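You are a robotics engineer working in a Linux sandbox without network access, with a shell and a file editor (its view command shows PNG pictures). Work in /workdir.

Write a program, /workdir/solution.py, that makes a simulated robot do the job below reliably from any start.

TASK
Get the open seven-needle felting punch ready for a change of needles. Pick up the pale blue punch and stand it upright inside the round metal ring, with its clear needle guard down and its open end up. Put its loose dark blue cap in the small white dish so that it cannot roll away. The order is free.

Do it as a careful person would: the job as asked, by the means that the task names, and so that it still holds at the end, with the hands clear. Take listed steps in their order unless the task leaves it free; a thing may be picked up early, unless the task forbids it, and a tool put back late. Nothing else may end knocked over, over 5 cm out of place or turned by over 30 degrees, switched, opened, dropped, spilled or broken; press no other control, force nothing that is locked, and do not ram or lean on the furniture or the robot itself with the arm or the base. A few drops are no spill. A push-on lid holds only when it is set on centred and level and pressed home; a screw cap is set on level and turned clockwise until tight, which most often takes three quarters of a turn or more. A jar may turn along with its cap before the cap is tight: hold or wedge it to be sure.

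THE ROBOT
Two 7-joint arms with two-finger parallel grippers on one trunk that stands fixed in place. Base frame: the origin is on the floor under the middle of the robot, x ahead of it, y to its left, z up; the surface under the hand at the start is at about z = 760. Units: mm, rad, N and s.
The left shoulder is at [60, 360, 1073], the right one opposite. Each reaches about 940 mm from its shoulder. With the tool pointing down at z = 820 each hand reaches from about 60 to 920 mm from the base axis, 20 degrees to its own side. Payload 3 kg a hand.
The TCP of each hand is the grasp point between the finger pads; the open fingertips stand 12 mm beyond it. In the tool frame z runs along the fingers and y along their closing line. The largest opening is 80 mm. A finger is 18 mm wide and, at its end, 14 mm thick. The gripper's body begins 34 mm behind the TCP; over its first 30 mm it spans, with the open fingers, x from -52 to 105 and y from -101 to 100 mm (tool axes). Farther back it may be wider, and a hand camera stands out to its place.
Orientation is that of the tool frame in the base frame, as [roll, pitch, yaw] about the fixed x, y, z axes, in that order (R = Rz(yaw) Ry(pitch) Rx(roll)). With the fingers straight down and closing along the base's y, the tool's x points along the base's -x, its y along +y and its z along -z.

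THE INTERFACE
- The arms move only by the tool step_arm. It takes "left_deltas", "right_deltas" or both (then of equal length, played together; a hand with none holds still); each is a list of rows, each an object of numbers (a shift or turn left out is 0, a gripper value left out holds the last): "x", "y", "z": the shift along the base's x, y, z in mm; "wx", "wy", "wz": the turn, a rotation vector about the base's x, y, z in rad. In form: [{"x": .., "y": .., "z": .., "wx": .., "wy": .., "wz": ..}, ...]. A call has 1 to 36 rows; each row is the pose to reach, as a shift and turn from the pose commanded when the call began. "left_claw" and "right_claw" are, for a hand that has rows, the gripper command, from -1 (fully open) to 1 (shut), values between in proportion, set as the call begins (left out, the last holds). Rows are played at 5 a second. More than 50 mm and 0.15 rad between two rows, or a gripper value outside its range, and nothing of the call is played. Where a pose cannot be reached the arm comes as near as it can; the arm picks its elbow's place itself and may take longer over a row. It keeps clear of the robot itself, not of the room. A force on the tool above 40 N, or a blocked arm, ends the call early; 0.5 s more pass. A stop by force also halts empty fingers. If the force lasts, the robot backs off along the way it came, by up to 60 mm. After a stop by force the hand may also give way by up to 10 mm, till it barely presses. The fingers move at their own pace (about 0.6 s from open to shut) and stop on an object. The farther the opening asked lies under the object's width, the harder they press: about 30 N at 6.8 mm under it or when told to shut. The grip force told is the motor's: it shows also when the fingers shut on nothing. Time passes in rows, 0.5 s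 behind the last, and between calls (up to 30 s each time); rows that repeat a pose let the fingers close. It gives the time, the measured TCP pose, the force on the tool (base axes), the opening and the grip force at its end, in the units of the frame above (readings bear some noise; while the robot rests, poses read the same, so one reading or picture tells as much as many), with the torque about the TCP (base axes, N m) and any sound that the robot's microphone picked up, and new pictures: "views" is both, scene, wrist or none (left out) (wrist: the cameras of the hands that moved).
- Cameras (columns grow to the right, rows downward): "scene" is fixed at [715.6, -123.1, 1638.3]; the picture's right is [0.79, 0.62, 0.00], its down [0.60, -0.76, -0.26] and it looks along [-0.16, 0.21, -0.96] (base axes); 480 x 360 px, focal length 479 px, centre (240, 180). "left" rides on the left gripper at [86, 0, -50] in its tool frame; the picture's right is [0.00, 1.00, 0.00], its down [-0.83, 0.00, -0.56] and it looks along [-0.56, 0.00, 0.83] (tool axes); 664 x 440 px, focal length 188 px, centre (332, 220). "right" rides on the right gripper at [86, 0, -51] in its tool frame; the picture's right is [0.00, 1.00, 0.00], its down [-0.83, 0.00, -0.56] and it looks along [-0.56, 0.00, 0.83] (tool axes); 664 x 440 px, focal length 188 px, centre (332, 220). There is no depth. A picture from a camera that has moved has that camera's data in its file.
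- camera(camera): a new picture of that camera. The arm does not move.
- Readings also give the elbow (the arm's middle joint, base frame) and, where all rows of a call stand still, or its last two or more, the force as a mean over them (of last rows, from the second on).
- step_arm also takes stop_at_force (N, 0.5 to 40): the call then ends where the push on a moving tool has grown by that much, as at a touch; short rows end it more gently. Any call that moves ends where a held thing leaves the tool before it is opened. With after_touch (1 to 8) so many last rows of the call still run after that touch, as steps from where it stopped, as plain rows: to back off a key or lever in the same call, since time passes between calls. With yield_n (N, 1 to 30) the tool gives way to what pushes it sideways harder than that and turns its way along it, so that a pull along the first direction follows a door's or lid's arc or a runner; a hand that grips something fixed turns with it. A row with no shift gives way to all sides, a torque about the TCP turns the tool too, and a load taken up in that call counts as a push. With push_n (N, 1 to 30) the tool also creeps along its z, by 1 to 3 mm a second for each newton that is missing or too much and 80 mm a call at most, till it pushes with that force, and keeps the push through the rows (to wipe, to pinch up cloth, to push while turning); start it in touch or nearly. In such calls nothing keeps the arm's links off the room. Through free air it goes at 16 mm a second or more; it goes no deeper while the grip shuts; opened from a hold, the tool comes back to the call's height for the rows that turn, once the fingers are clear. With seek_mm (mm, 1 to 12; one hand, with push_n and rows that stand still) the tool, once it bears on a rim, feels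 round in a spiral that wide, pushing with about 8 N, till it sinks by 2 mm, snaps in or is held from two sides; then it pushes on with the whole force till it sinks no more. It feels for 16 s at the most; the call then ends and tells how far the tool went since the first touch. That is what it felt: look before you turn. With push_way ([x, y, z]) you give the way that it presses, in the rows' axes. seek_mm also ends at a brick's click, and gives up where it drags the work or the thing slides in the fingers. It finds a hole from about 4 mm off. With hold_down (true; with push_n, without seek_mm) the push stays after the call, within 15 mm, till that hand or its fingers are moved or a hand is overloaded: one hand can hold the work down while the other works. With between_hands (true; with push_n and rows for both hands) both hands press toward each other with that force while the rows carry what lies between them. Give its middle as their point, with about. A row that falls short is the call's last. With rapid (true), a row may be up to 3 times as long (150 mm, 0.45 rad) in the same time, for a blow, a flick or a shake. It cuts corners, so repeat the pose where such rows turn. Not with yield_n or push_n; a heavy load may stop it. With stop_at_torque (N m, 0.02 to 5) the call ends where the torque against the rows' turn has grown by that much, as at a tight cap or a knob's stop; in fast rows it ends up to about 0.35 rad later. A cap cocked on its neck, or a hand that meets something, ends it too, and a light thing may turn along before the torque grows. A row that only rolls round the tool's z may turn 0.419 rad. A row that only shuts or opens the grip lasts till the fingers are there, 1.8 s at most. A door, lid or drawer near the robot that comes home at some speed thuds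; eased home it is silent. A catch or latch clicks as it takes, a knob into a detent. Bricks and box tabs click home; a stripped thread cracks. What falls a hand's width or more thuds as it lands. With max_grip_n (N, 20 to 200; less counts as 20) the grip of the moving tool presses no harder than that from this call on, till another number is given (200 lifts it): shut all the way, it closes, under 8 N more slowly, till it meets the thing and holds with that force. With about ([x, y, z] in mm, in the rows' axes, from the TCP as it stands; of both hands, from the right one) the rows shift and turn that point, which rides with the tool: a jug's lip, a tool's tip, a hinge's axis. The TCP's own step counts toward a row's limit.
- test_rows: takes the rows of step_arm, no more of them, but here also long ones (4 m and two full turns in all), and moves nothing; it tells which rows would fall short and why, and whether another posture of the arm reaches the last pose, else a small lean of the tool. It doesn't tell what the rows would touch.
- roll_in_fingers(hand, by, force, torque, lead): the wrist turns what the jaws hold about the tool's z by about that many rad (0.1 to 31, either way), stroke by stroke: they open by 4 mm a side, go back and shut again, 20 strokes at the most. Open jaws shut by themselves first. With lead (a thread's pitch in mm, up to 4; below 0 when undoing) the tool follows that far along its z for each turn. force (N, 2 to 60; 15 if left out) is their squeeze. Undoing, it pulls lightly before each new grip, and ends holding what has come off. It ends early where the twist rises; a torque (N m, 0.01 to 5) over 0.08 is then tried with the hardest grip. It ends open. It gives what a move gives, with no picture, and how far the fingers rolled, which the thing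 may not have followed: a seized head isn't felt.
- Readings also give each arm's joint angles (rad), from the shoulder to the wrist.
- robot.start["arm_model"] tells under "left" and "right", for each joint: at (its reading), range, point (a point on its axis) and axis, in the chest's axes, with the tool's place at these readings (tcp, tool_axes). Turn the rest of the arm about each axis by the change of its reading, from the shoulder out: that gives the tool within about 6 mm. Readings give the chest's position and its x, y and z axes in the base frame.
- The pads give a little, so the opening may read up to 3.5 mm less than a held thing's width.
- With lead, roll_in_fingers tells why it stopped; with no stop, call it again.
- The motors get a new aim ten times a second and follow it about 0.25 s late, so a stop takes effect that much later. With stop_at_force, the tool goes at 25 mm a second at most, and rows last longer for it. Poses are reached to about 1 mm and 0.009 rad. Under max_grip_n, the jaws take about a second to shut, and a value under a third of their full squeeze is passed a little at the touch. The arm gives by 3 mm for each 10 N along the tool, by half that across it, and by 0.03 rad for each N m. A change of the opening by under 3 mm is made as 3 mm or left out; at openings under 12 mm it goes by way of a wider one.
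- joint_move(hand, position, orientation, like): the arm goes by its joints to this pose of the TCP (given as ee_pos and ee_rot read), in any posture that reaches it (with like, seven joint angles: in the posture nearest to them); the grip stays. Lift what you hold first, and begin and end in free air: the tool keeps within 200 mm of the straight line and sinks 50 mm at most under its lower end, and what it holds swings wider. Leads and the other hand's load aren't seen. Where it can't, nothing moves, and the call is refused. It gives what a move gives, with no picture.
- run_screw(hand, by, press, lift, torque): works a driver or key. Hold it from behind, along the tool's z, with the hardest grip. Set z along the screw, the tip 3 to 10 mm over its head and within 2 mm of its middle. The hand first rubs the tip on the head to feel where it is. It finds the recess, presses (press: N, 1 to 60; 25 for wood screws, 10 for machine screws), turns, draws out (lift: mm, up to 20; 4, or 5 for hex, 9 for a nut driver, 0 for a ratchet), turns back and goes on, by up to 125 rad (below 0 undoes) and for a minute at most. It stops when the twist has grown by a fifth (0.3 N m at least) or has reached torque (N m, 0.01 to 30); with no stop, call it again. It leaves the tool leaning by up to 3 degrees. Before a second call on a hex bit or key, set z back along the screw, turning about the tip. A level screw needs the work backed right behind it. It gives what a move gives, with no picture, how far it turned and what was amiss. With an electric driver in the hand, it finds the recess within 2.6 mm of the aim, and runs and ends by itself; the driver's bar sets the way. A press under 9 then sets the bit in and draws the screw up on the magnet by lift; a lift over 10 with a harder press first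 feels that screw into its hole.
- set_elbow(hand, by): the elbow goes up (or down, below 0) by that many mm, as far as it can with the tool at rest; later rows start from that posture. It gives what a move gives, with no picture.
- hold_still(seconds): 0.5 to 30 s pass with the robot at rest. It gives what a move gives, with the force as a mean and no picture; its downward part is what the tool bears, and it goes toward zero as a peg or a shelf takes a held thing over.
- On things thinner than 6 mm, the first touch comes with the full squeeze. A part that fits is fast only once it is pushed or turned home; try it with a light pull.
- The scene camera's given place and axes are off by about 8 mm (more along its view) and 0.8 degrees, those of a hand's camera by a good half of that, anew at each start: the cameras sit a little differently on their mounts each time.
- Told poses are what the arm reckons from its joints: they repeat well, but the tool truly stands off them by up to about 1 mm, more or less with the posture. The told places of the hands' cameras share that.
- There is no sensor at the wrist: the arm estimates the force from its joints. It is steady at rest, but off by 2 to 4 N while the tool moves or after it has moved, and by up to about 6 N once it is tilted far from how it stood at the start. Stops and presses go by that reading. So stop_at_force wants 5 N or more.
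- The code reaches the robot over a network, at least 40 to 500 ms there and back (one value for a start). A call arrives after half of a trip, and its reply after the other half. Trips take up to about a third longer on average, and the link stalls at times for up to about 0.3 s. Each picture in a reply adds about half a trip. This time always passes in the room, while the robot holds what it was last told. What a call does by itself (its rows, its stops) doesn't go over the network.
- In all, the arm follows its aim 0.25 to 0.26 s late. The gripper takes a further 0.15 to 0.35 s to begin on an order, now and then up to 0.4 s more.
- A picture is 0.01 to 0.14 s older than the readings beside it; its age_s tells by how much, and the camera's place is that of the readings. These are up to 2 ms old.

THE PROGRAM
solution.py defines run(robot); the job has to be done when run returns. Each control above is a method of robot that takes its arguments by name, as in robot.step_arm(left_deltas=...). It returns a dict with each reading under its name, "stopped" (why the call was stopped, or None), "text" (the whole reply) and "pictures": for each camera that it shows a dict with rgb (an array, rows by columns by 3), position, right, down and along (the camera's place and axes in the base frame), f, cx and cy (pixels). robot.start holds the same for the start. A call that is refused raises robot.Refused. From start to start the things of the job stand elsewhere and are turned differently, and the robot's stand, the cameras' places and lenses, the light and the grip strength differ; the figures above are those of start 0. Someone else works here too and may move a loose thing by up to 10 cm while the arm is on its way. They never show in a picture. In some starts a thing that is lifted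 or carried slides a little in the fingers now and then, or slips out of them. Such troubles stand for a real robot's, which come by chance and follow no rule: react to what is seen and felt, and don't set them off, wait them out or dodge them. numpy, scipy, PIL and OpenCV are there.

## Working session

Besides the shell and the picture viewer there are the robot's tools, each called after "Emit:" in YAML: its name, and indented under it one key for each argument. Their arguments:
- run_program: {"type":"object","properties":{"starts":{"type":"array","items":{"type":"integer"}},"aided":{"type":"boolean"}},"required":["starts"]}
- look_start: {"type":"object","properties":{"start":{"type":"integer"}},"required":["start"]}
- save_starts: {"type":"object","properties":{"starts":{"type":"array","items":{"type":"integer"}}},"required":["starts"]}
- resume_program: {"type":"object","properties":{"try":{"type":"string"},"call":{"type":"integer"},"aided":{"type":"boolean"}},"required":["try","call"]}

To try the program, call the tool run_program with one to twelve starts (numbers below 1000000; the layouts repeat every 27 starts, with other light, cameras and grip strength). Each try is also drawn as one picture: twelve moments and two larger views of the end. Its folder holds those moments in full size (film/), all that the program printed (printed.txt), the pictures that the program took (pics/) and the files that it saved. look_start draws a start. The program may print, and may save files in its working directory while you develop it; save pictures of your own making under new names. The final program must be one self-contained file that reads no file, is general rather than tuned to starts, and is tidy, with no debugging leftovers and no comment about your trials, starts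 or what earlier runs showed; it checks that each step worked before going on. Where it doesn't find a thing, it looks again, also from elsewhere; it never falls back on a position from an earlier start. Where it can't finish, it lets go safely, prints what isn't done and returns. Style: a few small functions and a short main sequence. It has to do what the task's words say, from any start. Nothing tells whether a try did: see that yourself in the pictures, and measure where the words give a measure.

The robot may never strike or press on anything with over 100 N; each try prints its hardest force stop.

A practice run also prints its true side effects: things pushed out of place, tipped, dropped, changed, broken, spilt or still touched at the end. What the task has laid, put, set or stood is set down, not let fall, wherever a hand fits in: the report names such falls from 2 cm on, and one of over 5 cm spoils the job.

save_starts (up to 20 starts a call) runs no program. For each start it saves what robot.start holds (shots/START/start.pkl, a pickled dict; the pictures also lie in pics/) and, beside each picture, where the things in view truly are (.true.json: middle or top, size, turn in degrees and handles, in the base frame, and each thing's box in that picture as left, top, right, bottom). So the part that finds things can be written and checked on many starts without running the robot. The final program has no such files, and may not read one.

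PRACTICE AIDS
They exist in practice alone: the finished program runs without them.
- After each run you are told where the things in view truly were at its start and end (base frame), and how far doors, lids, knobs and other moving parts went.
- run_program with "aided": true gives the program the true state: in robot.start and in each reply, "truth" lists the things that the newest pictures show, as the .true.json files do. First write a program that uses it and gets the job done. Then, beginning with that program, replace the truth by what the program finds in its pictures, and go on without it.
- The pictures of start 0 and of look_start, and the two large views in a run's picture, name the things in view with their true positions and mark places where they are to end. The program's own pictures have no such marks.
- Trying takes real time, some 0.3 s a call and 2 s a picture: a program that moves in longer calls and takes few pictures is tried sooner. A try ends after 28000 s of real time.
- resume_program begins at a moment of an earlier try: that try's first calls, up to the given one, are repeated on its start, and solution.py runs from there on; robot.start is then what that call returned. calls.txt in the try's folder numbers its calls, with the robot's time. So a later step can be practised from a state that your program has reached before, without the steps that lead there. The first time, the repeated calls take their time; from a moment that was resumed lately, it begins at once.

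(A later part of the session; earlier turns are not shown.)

```bash
cd /workdir; cat dev/p1_vision.py
```

```text
"""Put the felting punch's cap in the white dish and stand the punch in the metal ring.

Units are mm, rad and N, in the robot's base frame.
"""
from collections import namedtuple
from contextlib import suppress

import cv2
import numpy as np
from scipy.optimize import least_squares
from scipy.spatial.transform import Rotation

TABLE = 760.0
UP = np.array([0.0, 0.0, 1.0])
SIDES = {"left": 1, "right": -1}
WORKSPACE = ((280.0, -620.0), (1040.0, 620.0))  # corners of the area that is searched

# Blue parts: profile as (place along the axis, radius), the levels of blueness at which an
# outline is tried, and the range of greenness. Both colours count from the table's own.
# The punch's axis points to its guard, the cap's to its dome.
Solid = namedtuple("Solid", "name profile blue green width opening grip_force")
PUNCH = Solid("punch", ((-28, 11.8), (-17.5, 14.3), (27, 14.0), (35, 12.8)),
              (0.22, 0.34, 0.48, 0.56), (-0.14, 0.04), width=27.5, opening=48.0, grip_force=35)
CAP = Solid("cap", ((-20.5, 14.7), (2, 15.4), (8, 14.7), (13, 12.3), (17, 8.3), (20, 2.5)),
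            (0.62, 0.85), (-1.0, -0.10), width=29.5, opening=39.0, grip_force=24)
GUARD_TIP = 61.0  # from the middle of the punch's body
GUARD_PROFILE = ((35, 9.3), (GUARD_TIP, 9.3))
OPEN_END, RIM_RADII = -28.0, (10.2, 12.2)

Vessel = namedtuple("Vessel", "name radius height blue")
RING = Vessel("ring", 26.3, 18.0, (-0.3, 0.3))
DISH = Vessel("dish", 52.0, 24.0, (0.15, 0.55))

Lie = namedtuple("Lie", "middle axis misfit")  # how a solid lies or stands; misfit in pixels
GOOD_FIT = 1.1

FINGERTIP = np.array([9.0, 38.0, 12.0])  # outer corner of a finger that reaches round, in the tool's axes
TRAVEL_HEIGHT = TABLE + 145  # of an empty hand
HOVER = 60.0  # above a grip, for the last look
CLEARANCE = 42.0  # between the table and a carried thing
CARRY_PACE = 28.0
SLANT = 0.35  # of the grip in which the punch is stood up
SLANT_GRIP = Lie(np.array([0.0, 0.0, 2.5]), np.array([-np.cos(SLANT), 0.0, np.sin(SLANT)]), 0)  # in the tool's axes
GRIPS = (1.0, 1.0, 0.0, -1.0)  # towards which end a thing is gripped, one setback after the other
LOOKOUTS = ((470, 330, 1080, -0.4), (640, 200, 1020, -0.5), (430, 150, 1020, 0.0),
            (620, 420, 1020, 0.2), (560, 60, 1080, 0.0))  # x, y, z and yaw of the left hand; the first is its rest

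ANGLES = np.linspace(0, 2 * np.pi, 32, endpoint=False)
COMPASS = np.c_[np.cos(ANGLES), np.sin(ANGLES)]


class Setback(Exception):
    """A step did not work; the job has to be looked at afresh."""


def direction(yaw):
    return np.array([np.cos(yaw), np.sin(yaw), 0.0])


def unit(vector):
    return vector / np.linalg.norm(vector)


def wrap(angle):
    return (angle + np.pi) % (2 * np.pi) - np.pi


def around(place, reach):
    """Corners of the square that extends so far from the place."""
    return place[:2] - reach, place[:2] + reach


def bearing(vector):
    return np.arctan2(vector[1], vector[0])


def gap(a, b):
    """Distance between two places as seen from above."""
    return np.hypot(a[0] - b[0], a[1] - b[1])


def blur(image, sigma):
    return cv2.GaussianBlur(image, (0, 0), sigma)


# ---------------------------------------------------------------- pictures

def colours(rgb):
    """Blueness, greenness and brightness of each pixel, on a log scale."""
    r, g, b = np.log(blur(rgb.astype(np.float32), 0.7) + 6).transpose(2, 0, 1)
    return np.dstack([b - r, g - (r + b) / 2, (r + g + b) / 3])


def wood_colour(rgb):
    pixels = colours(rgb)[:260].reshape(-1, 3)
    warm = pixels[:, 0] < np.percentile(pixels[:, 0], 80)
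    return np.median(pixels[warm], axis=0)


class Camera:
    """Where a picture was taken from; mount is the camera's shift and turn off its told place."""

    def __init__(self, picture, mount):
        axes = np.c_[picture["right"], picture["down"], picture["along"]]
        self.place = picture["position"] + axes @ mount[:3]
        self.axes = axes @ Rotation.from_rotvec(mount[3:]).as_matrix()
        self.f, self.centre = picture["f"], np.array([picture["cx"], picture["cy"]]) - 0.5

    def project(self, points):
        local = (points - self.place) @ self.axes
        return self.centre + self.f * local[..., :2] / np.maximum(local[..., 2:], 1e-3)

    def on_level(self, pixels, z):
        flat = (pixels - self.centre) / self.f
        rays = np.concatenate([flat, np.ones_like(flat[..., :1])], axis=-1) @ self.axes.T
        return self.place + rays * (z - self.place[2]) / np.minimum(rays[..., 2:], -1e-3)


class View(Camera):
    """A hand camera's picture, its colours counted from those of the table."""

    def __init__(self, picture, mount, wood):
        super().__init__(picture, mount)
        self.colours = colours(picture["rgb"]) - wood

    def colours_at(self, points):
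        """Colours at a grid of points."""
        pixels = self.project(points).astype(np.float32)
        return cv2.remap(self.colours, pixels, None, cv2.INTER_CUBIC, borderMode=cv2.BORDER_REPLICATE)

    def from_above(self, places, z):
        """Colours on the level z at a grid of places, and where the picture shows that level."""
        u, v = self.project(raised(places, z)).transpose(2, 0, 1)
        height, width = self.colours.shape[:2]
        fingers = (v > 262) & (abs(u - self.centre[0]) > 45) & (abs(u - self.centre[0]) < 215)
        shown = (u > 2) & (u < width - 3) & (v > 2) & (v < 0.83 * height) & ~fingers
        return self.colours_at(raised(places, z)), shown


def grid(low, high, step):
    return np.dstack(np.meshgrid(np.arange(low[0], high[0], step), np.arange(low[1], high[1], step), indexing="ij"))


def raised(places, z):
    return np.dstack([places, np.full(places.shape[:2], z)])


def grain(view, places):
    """The table's fine texture at these places, and where bare wood is seen."""
    plan, shown = view.from_above(places, TABLE)
    wooden = (abs(plan[..., 0]) < 0.22) & (abs(plan[..., 1]) < 0.1)
    return blur(plan[..., 2], 1.0) - blur(plan[..., 2], 5.0), shown & wooden


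def match_grain(first, second, places, reach, half=22):
    """Pixels of two views that show the same patches of the table (places: a 1 mm grid)."""
    (grain_a, wood_a), (grain_b, wood_b) = grain(first, places), grain(second, places)
    found, edge = [], half + reach
    for i in range(edge, places.shape[0] - edge, 28):
        for j in range(edge, places.shape[1] - edge, 28):
            patch = np.s_[i - half:i + half + 1, j - half:j + half + 1]
            if (wood_a[patch] & wood_b[patch]).mean() > 0.98:
                window = grain_b[i - edge:i + edge + 1, j - edge:j + edge + 1]
                score = cv2.matchTemplate(window, grain_a[patch], cv2.TM_CCOEFF_NORMED)
                if score.max() > 0.6:
                    found.append([[*places[i, j], TABLE], [*(places[i, j] + peak(score) - reach), TABLE]])
    found = np.reshape(found, (-1, 2, 3))
    return first.project(found[:, 0]), second.project(found[:, 1])


def peak(score):
    """Row and column of the highest score, to a fraction of a cell."""
    i, j = np.unravel_index(score.argmax(), score.shape)
    padded = np.pad(score, 1, mode="reflect")
    lines = padded[i:i + 3, j + 1], padded[i + 1, j:j + 3]
    return np.array([i, j]) + [(c - a) / (2 * (2 * b - a - c) + 1e-9) for a, b, c in lines]


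def fit_mount(pictures, wood, places):
    """The camera's offset on its mount that makes the table's grain agree, and how many measures then do."""
    mount, spread = np.zeros(6), np.array([5, 5, 5, 0.008, 0.008, 0.008])
    for reach, tolerance in ((28, 3.0), (6, 0.7)):
        views = [View(picture, mount, wood) for picture in pictures]
        pairs = [(i, i - 1, *match_grain(views[i], views[i - 1], places, reach)) for i in range(len(views))]

        def errors(trial):
            cameras = [Camera(picture, trial) for picture in pictures]
            apart = [cameras[i].on_level(a, TABLE) - cameras[j].on_level(b, TABLE) for i, j, a, b in pairs]
            return np.r_[np.vstack(apart)[:, :2].ravel(), trial / spread]

        fit = least_squares(errors, mount, loss="cauchy", f_scale=tolerance, x_scale=spread)
        mount = fit.x
    return mount, (abs(fit.fun) < 1).sum()


def bare_table(views, places):
    """Where two of the views show the same wood at the table's level (places: a 1 mm grid)."""
    grains = [grain(view, places) for view in views]
    bare = np.zeros(places.shape[:2], bool)
    for (a, wood_a), (b, wood_b) in zip(grains, grains[1:] + grains[:1]):
        agreement = blur(a * b, 10) / np.sqrt(blur(a * a, 10) * blur(b * b, 10) + 1e-12)
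        bare |= wood_a & wood_b & (agreement > 0.25)
    return cv2.morphologyEx(bare.astype(np.uint8), cv2.MORPH_CLOSE, np.ones((9, 9), np.uint8))


# ---------------------------------------------------------------- finding the ring and the dish

def roundness(plan, shown, radius, step):
    """For each cell, how well the edges around it run along a circle of this radius (-1 to 1)."""
    smooth = blur(plan[..., 2], 0.8)
    slope = np.gradient(smooth, axis=0) + 1j * np.gradient(smooth, axis=1)
    edges = (shown * slope ** 2 / (abs(slope) ** 2 + 0.025 ** 2)).astype(np.complex64)
    cells = np.arange(-int(radius / step) - 4, int(radius / step) + 5)
    offset = cells[:, None] + 1j * cells[None, :]
    band = np.exp(-0.5 * ((abs(offset) - radius / step) / 1.1) ** 2)
    kernel = (band / band.sum() * np.exp(2j * np.angle(offset))).astype(np.complex64)
    return sum(cv2.filter2D(part(edges).copy(), -1, part(kernel).copy(), borderType=cv2.BORDER_CONSTANT)
               for part in (np.real, np.imag))


def band_mean(mask, inner, outer, step):
    """For each cell, the share of the mask in the band between two radii around it."""
    cells = np.arange(-int(outer / step), int(outer / step) + 1) * step
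    distance = np.hypot(cells[:, None], cells[None, :])
    band = ((distance >= inner) & (distance <= outer)).astype(np.float32)
    return cv2.filter2D(mask.astype(np.float32), -1, band / band.sum(), borderType=cv2.BORDER_CONSTANT)


def vessel_score(view, vessel, places, step):
    """For each place, how much the view looks as if the vessel stood there."""
    top, shown = view.from_above(places, TABLE + vessel.height)
    score = roundness(top, shown, vessel.radius, step)
    if vessel is RING:  # its foot shows as a second circle of the same size
        score = 0.8 * score + 0.4 * roundness(*view.from_above(places, TABLE), vessel.radius, step)
    coloured = shown & (top[..., 0] > vessel.blue[0]) & (top[..., 0] < vessel.blue[1]) & (abs(top[..., 1]) < 0.1)
    return score * np.minimum(band_mean(coloured, 0.6 * vessel.radius, 0.9 * vessel.radius, step) / 0.75, 1)


def spot_vessel(views, vessel, corners=WORKSPACE):
    """The middle of the vessel's foot, or None if no view shows it between the corners."""
    step = 2.0 if corners is WORKSPACE else 1.5
    places = grid(*corners, step)
    score = np.max([vessel_score(view, vessel, places, step) for view in views], axis=0)
    return np.r_[places[0, 0] + step * peak(score), TABLE] if score.max() > 0.6 else None


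def ring_evidence(sights, place):
    """How clearly the ring's rim runs round the standing punch, where that does not hide it (up to 1)."""
    step, level = 1.5, TABLE + RING.height
    places = grid(*around(place, 60), step)
    round_edges, seen = 0.0, 0.0
    for view, outline in sights:
        plan, shown = view.from_above(places, level)
        shown &= (view.project(raised(places, level)) @ COMPASS.T > outline + 3).any(axis=2)
        round_edges += roundness(plan, shown, RING.radius, step)
        seen += band_mean(shown, RING.radius - step, RING.radius + step, step)
    near = np.linalg.norm(places - place[:2], axis=2) < RING.radius - 6
    return (round_edges / np.maximum(seen, 1))[near].max()


# ---------------------------------------------------------------- finding the punch and the cap

def outlines(view, solid):
    """Blobs of the solid's colour, each as how far it extends in every compass direction."""
    blue, green = view.colours[..., 0].copy(), view.colours[..., 1]
    small, large = np.ones((3, 3), np.uint8), np.ones((7, 7), np.uint8)
    inner_side = blue > (cv2.dilate(blue, large) + cv2.erode(blue, large)) / 2
    for level in solid.blue:
        core = ((blue > level) & (green > solid.green[0]) & (green < solid.green[1])).astype(np.uint8)
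        core = cv2.morphologyEx(cv2.medianBlur(core, 3), cv2.MORPH_CLOSE, small)
        mask = cv2.erode(core, small) | (cv2.dilate(core, small) & inner_side)
        for contour in cv2.findContours(mask, cv2.RETR_EXTERNAL, cv2.CHAIN_APPROX_SIMPLE)[0]:
            area = cv2.contourArea(contour)
            if area > 30 and area > 0.65 * cv2.contourArea(cv2.convexHull(contour)):
                yield (contour[:, 0] @ COMPASS.T).max(axis=0) + 0.6


def outline_of(view, solid, middle, axis):
    """The outline that the solid's blue part would have in this view."""
    across = unit(np.cross(axis, middle - view.place))
    spokes = COMPASS @ [across, np.cross(axis, across)]

    def extents(profile):
        along, radius = np.array(profile).T[:, :, None, None]
        return view.project(middle + along * axis + radius * spokes) @ COMPASS.T

    blue = extents(solid.profile)
    if solid is PUNCH:  # the guard hides the far side of the collar
        behind_guard = (blue < extents(GUARD_PROFILE).max(axis=(0, 1))).all(axis=2)
        blue[behind_guard & (spokes @ (view.place - middle) < 0)] = -np.inf
    return blue.max(axis=(0, 1))


def outline_middle(outline):
    return 2 * outline @ COMPASS / len(COMPASS)


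def fit_solid(sights, solid, guess, across=None, give=(100, 100, 6, 1, 0.03)):
    """The lie near the guess that best explains the outlines of (view, outline) pairs.

    give tells how freely it may shift along x, y and z, swing towards across, and tip about it.
    """
    if across is None:
        across = direction(bearing(guess.axis) + np.pi / 2)
    turns = np.array([across, np.cross(guess.axis, across)])
    give = np.r_[give, 0.3]

    def placed(change):
        return guess.middle + change[:3], unit(guess.axis + change[3:5] @ turns)

    def errors(change):
        off = [outline_of(view, solid, *placed(change)) + change[5] - seen for view, seen in sights]
        return np.r_[np.concatenate(off), change / give]

    fit = least_squares(errors, np.zeros(6), loss="soft_l1", f_scale=0.8, x_scale=[1, 1, 1, 0.03, 0.03, 1],
                        ftol=1e-3, max_nfev=20)
    return Lie(*placed(fit.x), np.sqrt(2 * fit.cost / (len(COMPASS) * len(sights))))


def rough_lies(view, solid, outline):
    """Ways in which the solid could lie or stand to show about this outline, likeliest first."""
    pixel = outline_middle(outline)
    standing = (GUARD_TIP, -UP) if solid is PUNCH else (20.5, UP)
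    lies = []
    for height, axis in [(18.0, direction(yaw)) for yaw in ANGLES[::2]] + [standing]:
        middle = view.on_level(pixel, TABLE + height)
        off = outline_of(view, solid, middle, axis) - outline
        lies.append(Lie(middle, axis, np.sqrt(np.mean((off - COMPASS @ outline_middle(off)) ** 2))))
    return sorted(lies, key=lambda lie: lie.misfit)


def guard_evidence(view, lie):
    """How much a stripe of other colour, as the guard makes, shows ahead of the punch's body."""
    across = unit(np.cross(lie.axis, lie.middle - view.place))
    points = lie.middle + np.arange(46.0, 60.0)[:, None, None] * lie.axis + np.arange(-16.0, 17.0)[:, None] * across
    stripe = view.colours_at(points).mean(axis=0)
    steps = np.median(stripe[9:-9], axis=0) - [stripe[:4].mean(axis=0), stripe[-4:].mean(axis=0)]
    return min(np.linalg.norm(steps * [3, 3, 1], axis=1).min(), 0.6)


def spot_solid(view, solid, corners=WORKSPACE):
    """How the solid lies in one view and the outline that it shows, or None."""
    best, least_doubt = None, np.inf
    for outline in outlines(view, solid):
        place = view.on_level(outline_middle(outline), TABLE + 18)[:2]
        if (place < corners[0]).any() or (place > corners[1]).any():
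            continue
        for guess in rough_lies(view, solid, outline)[:5]:
            if guess.misfit < 0.25 * outline.mean():
                lie = fit_solid([(view, outline)], solid, guess)
                doubt = lie.misfit / (0.5 + 0.025 * outline.mean())
                support = guard_evidence(view, lie) if solid is PUNCH and not stands(lie) else 0.0
                if doubt < 1 and doubt - 0.5 * support < least_doubt:
                    best, least_doubt = (lie, outline), doubt - 0.5 * support
    return best


def best_lie(sights, solid, guesses):
    """Of the lies near the guesses and their reverses, the one that the sights support most."""
    guesses = guesses + [Lie(lie.middle + 7 * lie.axis, -lie.axis, 0) for lie in guesses if not stands(lie)]
    lies = [fit_solid(sights, solid, guess) for guess in guesses]

    def doubt(lie):
        if solid is not PUNCH or stands(lie):
            return lie.misfit
        return lie.misfit - np.mean([guard_evidence(view, lie) for view, _ in sights])

    return min(lies, key=doubt)


def fit_open_end(view, guess, across):
    """The punch's middle, from a close view into its open end; None if no such rim shows near the guess."""
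    frame = np.array([guess.axis, np.cross(across, guess.axis), across])
    spokes, centre = COMPASS @ frame[1:], guess.middle + OPEN_END * guess.axis
    for steps in ((2.0, 0.5, 0.3), (0.4, 0.1, 0.1)):
        centres = centre + np.mgrid[-10:11, -24:25, -6:7].reshape(3, -1).T * steps @ frame
        brightness = [view.colours_at(centres[:, None] + (radius + off) * spokes)[..., 2]
                      for radius in RIM_RADII for off in (-0.4, 0.4)]
        inner_edge, outer_edge = np.tanh(np.diff(brightness, axis=0)[::2] / 0.2).mean(axis=2)
        score = inner_edge - 0.5 * outer_edge
        centre = centres[score.argmax()]
    return centre - OPEN_END * guess.axis if score.max() > 0.9 else None


def stands(lie):
    return abs(lie.axis[2]) > 0.95
```

```bash
cd /workdir; cat dev/p2_job.py
```

```text
# ---------------------------------------------------------------- the hands
# A pose is (x, y, z, yaw, lean, roll). With all angles at 0 the fingers point down and the
# camera, behind them, faces along x. A lean above 0 tips the fingers forward, away from it.

def pose_at(place, yaw, lean=0.0, roll=0.0):
    return np.r_[place, yaw, lean, roll]


def shifted(pose, shift):
    return pose + np.r_[shift, 0, 0, 0]


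def at_height(pose, z):
    return shifted(pose, (z - pose[2]) * UP)


def tool_axes(pose):
    return Rotation.from_euler("ZYX", pose[3:] * [1, -1, 1]).as_matrix() * [-1, 1, -1]


class Hand:
    """One arm with its gripper and camera."""

    def __init__(self, robot, name):
        self.robot, self.name, self.side = robot, name, SIDES[name]
        self.shoulder = np.array([60.0, 360.0 * self.side, 1073.0])
        self.lookouts = [pose_at([x, y * self.side, z], yaw * self.side) for x, y, z, yaw in LOOKOUTS]
        self.mount, self.wood = np.zeros(6), None
        self.table = None  # a 1 mm grid of places in this hand's reach, and which of them are bare
        self.taken_at = None  # the pose in which the held thing was gripped
        self.pose = np.zeros(6)
        self.note(robot.start, 0.0)
        self.first_joints = self.joints

    def note(self, reply, yaw):
        """Take over a reply's readings; of the equivalent yaws, the one nearest to the given."""
        axes = Rotation.from_euler("xyz", reply[self.name + "_ee_rot"]).as_matrix()
        angles = Rotation.from_matrix(axes * [-1, 1, -1]).as_euler("ZYX") * [1, -1, 1]
        self.pose = pose_at(reply[self.name + "_ee_pos"], yaw + wrap(angles[0] - yaw), *angles[1:])
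        self.width, self.joints = reply[self.name + "_width"], np.array(reply[self.name + "_joint angles"])

    def outward(self, place):
        return bearing(place[:3] - self.shoulder)

    def wrist_yaw(self, place, yaw):
        """The equivalent of this yaw that lies in the wrist's range when the hand is at the place."""
        middle = self.outward(place) - 0.785 * self.side
        return middle + wrap(yaw - middle)

    def rows(self, poses):
        back = tool_axes(self.pose).T
        steps = [np.r_[(pose - self.pose)[:3], Rotation.from_matrix(tool_axes(pose) @ back).as_rotvec()]
                 for pose in poses]
        return {self.name + "_deltas": [dict(zip(("x", "y", "z", "wx", "wy", "wz"), step.tolist())) for step in steps]}

    def can_reach(self, *poses):
        """Whether the arm can go through these poses, one after the other."""
        path = [self.pose]
        for pose in poses:
            count = 1 + int(np.linalg.norm((pose - path[-1])[3:]) / 0.6)
            path.extend(np.linspace(path[-1], pose, count + 1)[1:])
        reply = self.robot.test_rows(**self.rows(path[1:]))
        return not any("short" in key for key in reply)

    def play(self, poses, **options):
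        reply = self.robot.step_arm(**self.rows(poses), **options)
        self.note(reply, poses[-1][3])
        if self.taken_at is not None and self.width < 18:
            self.taken_at = None
            raise Setback("what was held has slipped out")
        return reply["stopped"]

    def move(self, goal, pace=45.0):
        """Go straight to the goal, starting and ending gently; pace is the most mm in a row."""
        change = goal - self.pose
        count = 2 + int(1.6 * max(np.linalg.norm(change[:3]) / pace, np.linalg.norm(change[3:]) / 0.125))
        shares = (1 - np.cos(np.linspace(0, np.pi, count + 1)[1:])) / 2
        for part in np.array_split(self.pose + np.outer(np.r_[shares, 1], change), 1 + count // 24):
            stopped = self.play(part)
            if stopped:
                raise Setback(stopped)
        if np.linalg.norm((self.pose - goal)[:3]) > 6:
            raise Setback(f"the {self.name} arm fell short")

    def feel(self, goal, pace, force):
        """Go straight to the goal until something is touched; returns the mm left to go."""
        count = int(np.clip(np.linalg.norm((goal - self.pose)[:3]) / pace, 1, 35))
        self.play([*np.linspace(self.pose, goal, count + 1)[1:], goal], stop_at_force=force)
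        return np.linalg.norm((goal - self.pose)[:3])

    def travel(self, goal):
        """Bring the empty hand to the goal over everything on the table."""
        if self.pose[2] < TRAVEL_HEIGHT - 10:
            self.move(at_height(self.pose, TRAVEL_HEIGHT), 30)
        self.move(at_height(goal, max(goal[2], TRAVEL_HEIGHT)))
        if goal[2] < TRAVEL_HEIGHT:
            self.move(goal, 30)

    def set_fingers(self, width, **options):
        self.play([self.pose] * 5, **{self.name + "_claw": 1 - width / 40}, **options)

    def grip(self, solid):
        self.set_fingers(0, max_grip_n=solid.grip_force)
        if abs(self.width - solid.width) > 4:
            raise Setback(f"the fingers did not close on the {solid.name}")
        self.taken_at = self.pose

    def release(self, width):
        self.taken_at = None
        self.set_fingers(width)

    def picture(self):
        picture = self.robot.camera(camera=self.name)["pictures"][self.name]
        if self.wood is None:
            self.wood = wood_colour(picture["rgb"])
        return picture

    def look(self):
        return View(self.picture(), self.mount, self.wood)

    def park(self):
        """Go to the rest with open fingers, and undo any twist that the arm has picked up."""
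        rest = self.lookouts[0]
        if np.linalg.norm((self.pose - rest)[:3]) > 10:
            self.travel(rest)
        if self.width < 75:
            self.set_fingers(80)
        if abs(self.joints - self.first_joints)[[0, 2]].max() > 0.6:
            orientation = Rotation.from_matrix(tool_axes(rest)).as_euler("xyz")
            self.note(self.robot.joint_move(hand=self.name, position=rest[:3].tolist(), orientation=orientation.tolist(),
                                            like=self.first_joints.tolist()), rest[3])

    def look_from(self, lookout):
        """A view from the lookout with this number; the hand begins and ends at its rest."""
        if lookout:
            self.travel(self.lookouts[lookout])
        view = self.look()
        self.park()
        return view


# ---------------------------------------------------------------- looking around

def survey(hand):
    """Calibrate the hand's camera on the table's grain, and note where the table is bare."""
    for y in (200, 320, 100):
        middle = np.array([570, y * hand.side, TABLE + 170])
        places = grid(*around(middle, 270), 1.0)
        pictures = [hand.picture()]
        for yaw in (-0.9, 0.9):
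            hand.travel(pose_at(middle, yaw * hand.side))
            pictures.append(hand.picture())
        hand.park()
        hand.mount, agreeing = fit_mount(pictures, hand.wood, places)
        hand.table = places, bare_table([View(picture, hand.mount, hand.wood) for picture in pictures], places)
        if agreeing > 60:
            return


def get_ready(hands, setbacks):
    for hand in hands:
        hand.park()
    for hand in hands:
        survey(hand)
    return True


def spot(views, thing):
    """Where the views show the thing, or None."""
    if isinstance(thing, Vessel):
        return spot_vessel(views, thing)
    finds = (spot_solid(view, thing) for view in views)
    return next((find[0].middle for find in finds if find), None)


def search(hands, setbacks, needed, wanted=()):
    """Roughly where the things are. Lookouts are tried in turn, beginning with another after setbacks."""
    places = dict.fromkeys((*needed, *wanted))
    for lookout in np.roll(range(len(LOOKOUTS)), -(setbacks // 2)):
        views = [hand.look_from(lookout) for hand in hands]
        places = {thing: spot(views, thing) if place is None else place for thing, place in places.items()}
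        if all(place is not None for place in places.values()):
            break
    for thing in needed:
        if places[thing] is None:
            raise Setback(f"the {thing.name} is nowhere to be seen")
    return places


def look_over(hand, place, height, side):
    """A view of the place from one side of it and from as nearly above as the arm reaches."""
    yaw = hand.outward(place)
    beyond = min(35.0, 760.0 - gap(place, hand.shoulder))
    offset = beyond * direction(yaw) + 35 * side * direction(yaw + np.pi / 2)
    hand.travel(pose_at(np.r_[place[:2], TABLE + height] + offset, yaw - 0.25 * side))
    return hand.look()


def inspect(hand, solid, place):
    """A close look at the solid from two sides: its lie and the (view, outline) pairs behind it."""
    for height in (150.0, 150.0, 205.0):
        views = [look_over(hand, place, height, side) for side in (1, -1)]
        finds = [spot_solid(view, solid, around(place, 150)) for view in views]
        if all(finds):
            sights = [(view, outline) for view, (_, outline) in zip(views, finds)]
            lie = best_lie(sights, solid, [lie for lie, _ in finds])
            if lie.misfit < GOOD_FIT and gap(lie.middle, place) < 50:
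                return lie, sights
        place = next((find[0].middle for find in reversed(finds) if find), place)
    raise Setback(f"the {solid.name} is not where it was seen")


def sight_vessel(hand, vessel, place, viewpoint):
    """With a thing in hand, find the vessel near the place from the pose viewpoint(place)."""
    for _ in range(3):
        pose = viewpoint(place)
        for farther in (0, 90):  # from there a vessel shows that has been moved under the hand
            hand.move(shifted(pose, farther * direction(pose[3])), CARRY_PACE)
            found = spot_vessel([hand.look()], vessel, around(place, 180))
            if found is not None:
                break
        else:
            break
        if gap(found, place) < 25 and not farther:
            return found
        place = found
    raise Setback(f"the {vessel.name} is not where it was seen")


# ---------------------------------------------------------------- picking up and setting down

def grip_pose(hand, lie, style, along=0.0):
    """The pose that grips across the lie's axis, so far along it from its middle.

    style is (facing, lean, roll): facing is 1 or -1 to face with or against the axis, and the
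    lean counts from square to the axis. For a standing thing, facing is the yaw itself.
    """
    facing, lean, roll = style
    if stands(lie):
        pose = pose_at(lie.middle + along * lie.axis, facing, lean, roll)
    else:
        yaw = hand.wrist_yaw(lie.middle, bearing(facing * lie.axis))
        pose = pose_at(lie.middle + along * lie.axis, yaw, lean + np.arcsin(facing * lie.axis[2]), roll)
    slopes = abs(tool_axes(pose)[2])
    too_deep = 0.0 if stands(lie) else (slopes @ FINGERTIP - 12.3) / slopes[2]
    return shifted(pose, -max(too_deep, 2.5) * tool_axes(pose)[:, 2])


def reachable_style(hand, lie, along):
    """The most upright grip that the arm reaches with some length to spare, or None."""
    outward = hand.outward(lie.middle)
    if stands(lie):
        return outward, 0.0, 0.0
    ahead = lie.axis @ direction(outward)
    aside = np.cross(lie.axis, direction(outward))[2]
    for effort in np.arange(0.0, 0.64, 0.07):
        for facing in sorted((1, -1), key=lambda sign: -sign * ahead):
            style = facing, effort * np.sign(facing * ahead), min(effort, 0.15) * facing * aside
            pose = grip_pose(hand, lie, style, along)
            if hand.can_reach(shifted(pose, HOVER * UP), shifted(pose, 5 * direction(outward))):
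                return style
    return None


def reach_round(hand, solid, lie, sights, style, along=0.0):
    """Bring the open fingers round the solid after a last look from just above it."""
    hand.set_fingers(solid.opening)
    hand.travel(shifted(grip_pose(hand, lie, style, along), HOVER * UP))
    view = hand.look()
    found = spot_solid(view, solid, around(lie.middle, 30))
    if found:
        lie = fit_solid([*sights, (view, found[1])], solid, lie)
    if not found or lie.misfit > GOOD_FIT:
        raise Setback(f"the {solid.name} has moved")
    pose = grip_pose(hand, lie, style, along)
    hand.move(shifted(pose, 35 * UP), 20)
    short = hand.feel(pose, 4, 7)
    if short > 6:
        raise Setback(f"something is in the fingers' way at the {solid.name}")
    if short > 1.8:
        hand.move(shifted(hand.pose, UP))
    return lie


def set_down(hand, pose, opening):
    """Lower the held thing to about the pose until it rests, and let go."""
    short = hand.feel(shifted(pose, 6 * UP), 4, 7)
    if short > 5:
        raise Setback("something is in the way underneath")
    if short < 2:
        hand.feel(shifted(pose, -12 * UP), 0.7, 5)
    hand.release(opening)
    hand.move(shifted(hand.pose, HOVER * UP), 15)


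def put_back(hand):
    """Return the held thing to where it was taken from."""
    height = max(hand.pose[2], hand.taken_at[2] + 20)
    hand.move(at_height(hand.pose, height), CARRY_PACE)
    hand.move(at_height(hand.taken_at, height), CARRY_PACE)
    set_down(hand, hand.taken_at, hand.width + 12)


def let_go(hand):
    """Free the fingers; what they still hold is first lowered onto whatever is below."""
    if hand.taken_at is not None:
        hand.feel(at_height(hand.pose, TABLE + 15), 3, 7)
    if hand.width < 36:
        hand.release(42)


def back_off(hand):
    """Empty the hand safely and park it, whatever has gone wrong."""
    moves = [put_back] if hand.taken_at is not None else []
    for move in (*moves, let_go, let_go, Hand.park, Hand.park):
        with suppress(Setback, hand.robot.Refused):
            move(hand)


# ---------------------------------------------------------------- the cap

def take_cap(hand, lie, sights, along):
    """Grip the cap by an end, draw it clear of its neighbours, and grip it again in the middle."""
    along = 0.0 if stands(lie) else along
    style = reachable_style(hand, lie, along)
    if style is None:
        raise Setback("the cap is out of reach")
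    lie = reach_round(hand, CAP, lie, sights, style, along)
    free = hand.pose
    hand.grip(CAP)
    if along:
        hand.move(shifted(free, 1.1 * along * lie.axis + UP), 4)
        hand.release(CAP.opening)
        hand.move(free, 5)
        hand.grip(CAP)


def dish_viewpoint(hand, dish, height):
    """A pose from which the camera sees the dish past the held cap."""
    yaw = hand.outward(dish) - 1.5 * hand.side
    return pose_at(np.r_[dish[:2], height] + 70 * direction(yaw), yaw, -0.35)


def lay_in_dish(hand, dish, height):
    """Carry the held cap to the dish at this height and set it down there."""
    taken = hand.pose
    hand.move(at_height(taken, height), 15)
    dish = sight_vessel(hand, DISH, dish, lambda place: dish_viewpoint(hand, place, height))
    above, floor = np.r_[dish[:2], height], dish + 21.5 * UP
    styles = [(hand.pose[3], min(taken[4], 0.2))] + [(hand.outward(dish), lean) for lean in (0.2, 0.35, 0.5)]
    style = next((style for style in styles if hand.can_reach(pose_at(above, *style), pose_at(floor, *style))), None)
    if style is None:
        raise Setback("the dish is out of reach")
    hand.move(pose_at(above, *style), CARRY_PACE)
    set_down(hand, pose_at(floor, *style), CAP.opening)


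def put_cap_in_dish(hands, setbacks):
    """Returns whether the cap was found lying in the dish; otherwise it is put there."""
    places = search(hands, setbacks, (CAP, DISH), (PUNCH,))
    hand = min(hands, key=lambda hand: max(gap(places[thing], hand.shoulder) for thing in (CAP, DISH)))
    lie, sights = inspect(hand, CAP, places[CAP])
    dish = spot_vessel([view for view, _ in sights], DISH, around(lie.middle, 100))
    if dish is not None and gap(lie.middle, dish) < DISH.radius - 15:
        return True
    take_cap(hand, lie, sights, 13.5 * GRIPS[setbacks % len(GRIPS)])
    punch_stands = places[PUNCH] is not None and places[PUNCH][2] > TABLE + 45
    lay_in_dish(hand, places[DISH], TRAVEL_HEIGHT if punch_stands else TABLE + 18 + CLEARANCE)
    return False


# ---------------------------------------------------------------- the punch

def free_place(stander, hands, places):
    """A place on the bare table, clear of the vessels, that the hands reach with ease."""
    cells, bare = stander.table
    room = cv2.distanceTransform(np.pad(bare, 1), cv2.DIST_L2, 5)[1:-1, 1:-1]
    for vessel in (RING, DISH):
        if places[vessel] is not None:
            room = np.minimum(room, np.linalg.norm(cells - places[vessel][:2], axis=2) - vessel.radius)
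    score = np.minimum(room, 125.0)
    for hand in hands:
        reach = np.linalg.norm(cells - hand.shoulder[:2], axis=2)
        score = score - 0.05 * abs(reach - 560) - np.maximum(abs(reach - 570) - 120, 0)
    best = np.unravel_index(score.argmax(), score.shape)
    if room[best] < 70:
        raise Setback("there is no free place to lay the punch down")
    return np.r_[cells[best], TABLE]


def lay_out_punch(hands, stander, places, end):
    """Lay the punch on a free place, turned so that the stander can grip it at a slant; returns the place."""
    for hand in sorted(hands, key=lambda hand: hand is not stander):
        lie, sights = inspect(hand, PUNCH, places[PUNCH])
        along = -10.0 * end * np.sign(lie.axis @ direction(hand.outward(lie.middle)))
        style = reachable_style(hand, lie, along)
        if style is not None:
            break
        hand.park()
    else:
        raise Setback("the punch is out of reach")
    goal = free_place(stander, {hand, stander}, places)
    reach_round(hand, PUNCH, lie, sights, style, along)
    hand.grip(PUNCH)
    axis = direction(stander.outward(goal) + 1.3 * stander.side)
    pose = grip_pose(hand, Lie(goal + PUNCH.width / 2 * UP, axis, 0), (*style[:2], 0.0), along)
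    height = max(pose[2] + CLEARANCE, hand.pose[2] + 20)
    hand.move(at_height(hand.pose, height), 15)
    hand.move(at_height(pose, height), CARRY_PACE)
    set_down(hand, pose, PUNCH.opening)
    if hand is not stander:
        hand.park()
    return goal


def punch_in_fingers(hand, gripped):
    """How the punch, which may have slid since it was gripped, sits in the tool's axes."""
    axes = tool_axes(hand.pose)
    guess = Lie(hand.pose[:3] + axes @ gripped.middle, axes @ gripped.axis, 0)
    middle = fit_open_end(hand.look(), guess, axes[:, 1])
    if middle is None:
        raise Setback("the punch's open end does not show in the fingers")
    held = gripped._replace(middle=axes.T @ (middle - hand.pose[:3]))
    if abs(np.cross(held.middle - gripped.middle, gripped.axis)[1]) > 5:
        raise Setback("the punch has slid askew in the fingers")
    return held


def upright_pose(held, tip, yaw):
    """The pose in which the held punch is upright with its guard's tip at the given place."""
    pose = pose_at(tip, yaw, SLANT - np.pi / 2)
    return shifted(pose, -tool_axes(pose) @ (held.middle + GUARD_TIP * held.axis))


def ring_viewpoint(held, ring, yaw):
    """A pose from which the camera sees the ring past the held punch."""
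    return upright_pose(held, ring + 115 * direction(yaw) + CLEARANCE * UP, yaw)


def standing_yaw(hand, ring, dish):
    """A yaw for standing the punch that the arm can reach and that keeps the hand off the dish, or None."""
    usual = np.clip(1.75 + (gap(ring, hand.shoulder) - 550) / 500, 1.5, 2.25)
    for turn in (0.0, 0.25, -0.25, 0.5, -0.5, -0.8, -1.1):
        yaw = hand.outward(ring) + (usual + turn) * hand.side
        under_hand = [ring + back * direction(yaw) for back in (50, 80, 110)]
        if dish is not None and min(gap(place, dish) for place in under_hand) < DISH.radius + 25:
            continue
        down = upright_pose(SLANT_GRIP, ring, yaw)
        if hand.can_reach(ring_viewpoint(SLANT_GRIP, ring, yaw), shifted(down, CLEARANCE * UP), down,
                          shifted(down, 50 * direction(yaw))):
            return yaw
    return None


def choose_stander(hands, ring, dish):
    """The hand that is to stand the punch in the ring: the first that can."""
    if ring is None:
        return hands[0]
    return next((hand for hand in hands if standing_yaw(hand, ring, dish) is not None), hands[0])


def take_punch_at_a_slant(hand, lie, sights):
    """Grip the punch so that the hand clears the table both as it lies and as it stands."""
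    yaw = hand.outward(lie.middle) + 1.8 * hand.side
    style = (yaw, SLANT - np.pi / 2, 0.0) if stands(lie) else (1, SLANT, 0.0)
    if not hand.can_reach(shifted(grip_pose(hand, lie, style), HOVER * UP), grip_pose(hand, lie, style)):
        raise Setback("the punch cannot be gripped at a slant where it is")
    reach_round(hand, PUNCH, lie, sights, style)
    hand.grip(PUNCH)
    return punch_in_fingers(hand, SLANT_GRIP)


def carry_over_ring(hand, gripped, ring, dish):
    """Swing the held punch upright and bring it over the ring; returns the ring's place and the hand's yaw."""
    hand.move(shifted(hand.pose, CLEARANCE * UP), 15)
    hand.move(upright_pose(gripped, np.r_[hand.pose[:2], TABLE + CLEARANCE], hand.pose[3]), CARRY_PACE)
    held = punch_in_fingers(hand, gripped)
    yaw = standing_yaw(hand, ring, dish)
    if yaw is None:
        raise Setback("the ring is out of reach")
    ring = sight_vessel(hand, RING, ring, lambda place: ring_viewpoint(held, place, yaw))
    hand.move(upright_pose(held, ring + CLEARANCE * UP, yaw), 15)
    return ring, yaw


def stand_in_ring(hand, gripped, ring, yaw):
    """Lower the upright punch into the ring below it, let go and draw the hand away."""
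    held = punch_in_fingers(hand, gripped)
    hand.move(upright_pose(held, ring + 28 * UP, yaw), 15)
    if hand.feel(upright_pose(held, ring + 5 * UP, yaw), 3, 7) > 5:
        raise Setback("something is in the way in the ring")
    held = punch_in_fingers(hand, gripped)
    hand.feel(upright_pose(held, ring - 1.5 * UP, yaw), 0.7, 5)
    hand.release(70)
    hand.move(shifted(hand.pose, 45 * direction(yaw) + 15 * UP), 10)


def put_punch_in_ring(hands, setbacks):
    """Returns whether the punch was found standing in the ring; otherwise it is stood there."""
    place = search(hands, setbacks, (PUNCH,))[PUNCH]
    nearest = min(hands, key=lambda hand: gap(place, hand.shoulder))
    lie, sights = inspect(nearest, PUNCH, place)
    nearest.park()
    if stands(lie) and ring_evidence(sights, lie.middle) > 0.45:
        return True
    places = search(hands, setbacks, (), (RING, DISH))
    places[PUNCH] = lie.middle
    hand = choose_stander(hands, places[RING], places[DISH])
    if not stands(lie):
        places[PUNCH] = lay_out_punch(hands, hand, places, GRIPS[setbacks % len(GRIPS)])
    if places[RING] is None:
        raise Setback("the ring is nowhere to be seen")
    gripped = take_punch_at_a_slant(hand, *inspect(hand, PUNCH, places[PUNCH]))
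    stand_in_ring(hand, gripped, *carry_over_ring(hand, gripped, places[RING], places[DISH]))
    return False


# ---------------------------------------------------------------- the job

def persist(hands, step, attempts=6):
    """Repeat the step until it finds its work done; returns whether it did."""
    setbacks = 0
    for _ in range(attempts):
        try:
            if step(hands, setbacks):
                return True
        except (Setback, hands[0].robot.Refused) as setback:
            print("Setback:", setback)
            setbacks += 1
        finally:
            for hand in hands:
                back_off(hand)
    return False


def run(robot):
    hands = [Hand(robot, name) for name in SIDES]
    steps = {"the cap is not in the dish": put_cap_in_dish, "the punch does not stand in the ring": put_punch_in_ring}
    undone = list(steps)
    if persist(hands, get_ready):
        for _ in range(2):  # the second round makes sure that both still hold
            undone = [lack for lack, step in steps.items() if not persist(hands, step)]
    print("Not done: " + "; ".join(undone) if undone else "Done: the cap is in the dish, the punch stands in the ring")
```

```bash
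cd /workdir; cat dev/p3_debug.py dev/build.sh dev/fault.py dev/tr.sh dev/held.sh; ls runs | tail -20
```

```text
import pickle, sys, traceback
np.set_printoptions(precision=1, suppress=True, linewidth=170)
LOG = []; TRUTH = {}; LINES = []
NAMES = {'punch': 'seven-needle felting punch', 'cap': 'punch cap', 'ring': 'round felting mould', 'dish': 'sorting dish'}
def say(*a): LINES.append(' '.join(str(x) for x in a))
print = say
FAULTS = {}
def fault_of(start):
    for t in start.get('truth', []):
        if t['name'] == NAMES['ring'] and 'centre' in t:
            for (x, y), f in FAULTS.items():
                if gap((x, y), t['centre']) < 3: return list(f)
class Spy:
    def __init__(s, robot): s.robot = robot; s.start = robot.start; s.Refused = robot.Refused; s.time = 0; s.n = 0; s.fault = fault_of(robot.start)
    def __getattr__(s, name):
        def call(**k):
            who = '/'.join(f.name for f in traceback.extract_stack()[:-1][-6:] if f.name not in ('play', 'picture', 'call', 'look', 'wrapped', '<lambda>', 'persist', 'run', '<module>', '<genexpr>'))
            if name == 'step_arm' and s.fault and s.fault[0] in who and any(h.taken_at is not None for h in HANDS):
                s.fault[1] -= 1
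                if s.fault[1] == 0:
                    h = 'left' if 'left_deltas' in k else 'right'; say('  !! injected drop', s.fault[0], [x.pose[:3] for x in HANDS if x.name == h]); s.fault = None
                    for claw in (-0.3, 1): s.robot.step_arm(**{h + '_deltas': [{}] * 6, h + '_claw': claw}); s.n += 1
            r = getattr(s.robot, name)(**k); s.n += 1; s.time = r.get('time_s', s.time)
            if name == 'camera':
                now = {}
                for t in r.get('truth', []):
                    for key, full in NAMES.items():
                        if t['name'] == full and 'centre' in t: now[key] = t
                    if t['name'] == 'clear needle guard': now['guard'] = t
                for key, t in now.items():
                    if key in ('ring', 'dish') and key in TRUTH and gap(t['centre'], TRUTH[key]['centre']) > 3: say('  !!', key, 'moved', TRUTH[key]['centre'], t['centre'])
                TRUTH.update(now); h = [h for h in HANDS if h.name == k['camera']][0]
                if h.taken_at is not None:
                    ax = tool_axes(h.pose)
                    for key in ('punch', 'cap'):
                        if key in now and np.linalg.norm(now[key]['centre'] - h.pose[:3]) < 45:
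                            g = unit(ax.T @ (np.array(now['guard']['centre']) - now['punch']['centre'])) if key == 'punch' and 'guard' in now else None
                            say('   # held', key, ax.T @ (now[key]['centre'] - h.pose[:3]), g is not None and round(np.degrees(np.arctan2(g[2], -g[0])), 1), 'tilt', now[key]['tilt'])
                pic = dict(r['pictures'][k['camera']]); pic['rgb'] = cv2.imencode('.png', pic['rgb'])[1]
                LOG.append(dict(n=s.n, who=who, hand=h.name, pic=pic, mount=h.mount, wood=h.wood, pose=h.pose, held=h.taken_at is not None, truth=now, width=h.width))
            elif name == 'test_rows':
                bad = [v for kk, v in r.items() if 'short' in kk]
                say(f'{s.n} test', who, str(bad)[:110] if bad else 'ok')
            else:
                h = 'left' if 'left_deltas' in k or k.get('hand') == 'left' else 'right'
                say(f'{s.n} t{s.time:.0f}', h[0], who[-42:], np.round(r[h + '_ee_pos']), 'q', np.array(r[h + '_joint angles']), 'w', r[h + '_width'], 'Fz', r[h + '_ft_force'][2], ('STOP ' + r['stopped'][:150]) if r['stopped'] else '', r.get('sound', ''))
            return r
        return call
def show(x):
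    if isinstance(x, Lie): return f'Lie({x.middle} {x.axis*100} m{x.misfit:.2f})'
    if isinstance(x, tuple) and len(x) and isinstance(x[0], Lie): return show(x[0])
    if isinstance(x, dict): return ' '.join(f'{k.name} {v}' for k, v in x.items())
    return str(x)
def watch(name, which):
    f = globals()[name]
    def wrapped(*a, **k):
        r = f(*a, **k); key = which(a); t = TRUTH.get(key)
        extra = ''
        say('   =', name, key, show(r), '| true', t and (t['centre'], t.get('yaw'), t.get('tilt')))
        return r
    globals()[name] = wrapped
for _n in ('inspect', 'sight_vessel', 'reach_round'): watch(_n, lambda a: a[1].name)
for _n in ('free_place', 'search', 'punch_in_fingers', 'ring_evidence', 'standing_yaw'): watch(_n, lambda a: None)
HANDS = []; _init = Hand.__init__
def _init2(s, *a): _init(s, *a); HANDS.append(s)
Hand.__init__ = _init2
_run = run
def run(robot):
    spy = Spy(robot)
    try: _run(spy)
    except Exception: say('Trace', traceback.format_exc()[-600:])
    finally:
        pickle.dump(LOG, open('log.pkl', 'wb')); open('trace.txt', 'w').write('\n'.join(LINES) + '\n')
        sys.stdout.write('\n'.join(l[:200] for l in LINES if l.startswith(('Setback', 'Trace', '  !!', 'cap', 'Done', 'Not'))) + '\n')
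cd /workdir; if [ "$1" = final ]; then cat dev/p1_vision.py dev/p2_job.py > solution.py; else cat dev/p1_vision.py dev/p2_job.py dev/p3_debug.py > solution.py; fi; python3 -c "import solution"
# usage: fault.py start:where:nth ...   (rewrites FAULTS in solution.py)
import sys,json,glob
F={}
for a in sys.argv[1:]:
    st,w,n=a.split(':');T=json.load(open(glob.glob(f'/workdir/shots/{int(st)%27}/pics/*scene*.true.json')[0]));T=T if isinstance(T,list) else T.get('things',T)
    c=[t for t in T if t['name']=='round felting mould' and 'centre' in t]
    if not c:
        for f in glob.glob(f'/workdir/shots/{int(st)%27}/pics/*.true.json'):
            T=json.load(open(f));T=T if isinstance(T,list) else T.get('things',T);c+=[t for t in T if t['name']=='round felting mould' and 'centre' in t]
    F[tuple(c[0]['centre'][:2])]=(w,int(n))
s=open('/workdir/solution.py').read().replace('FAULTS = {}','FAULTS = '+repr(F));open('/workdir/solution.py','w').write(s);print(F)
# usage: tr.sh run from-pattern   (trace without the plain travel lines)
sed -n "/$2/,\$p" runs/$1/trace.txt | grep -v "travel/move\|park/set_f" | sed 's/put_punch_in_ring\///; s/put_cap_in_dish\///; s/stopped in row/row/; s/the force on the tool changed by as much as was asked.*/force/' | cut -c1-${3:-175}
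for d in runs/$1_start*; do echo -n "${d#*_start}: "; grep -h "# held\|!!\|Setback" $d/trace.txt | sed 's/   # held //; s/False //; s/tilt /t/; s/punch //' | head -${2:-6} | tr '\n' ';' | tr -s ' ' | cut -c1-300; echo; done
010_start11
010_start12
010_start13
010_start14
010_start15
010_start16
010_start17
010_start7
010_start9
011_start11
011_start15
011_start18
011_start19
011_start20
011_start21
012_start22
012_start23
012_start24
012_start25
012_start26
```

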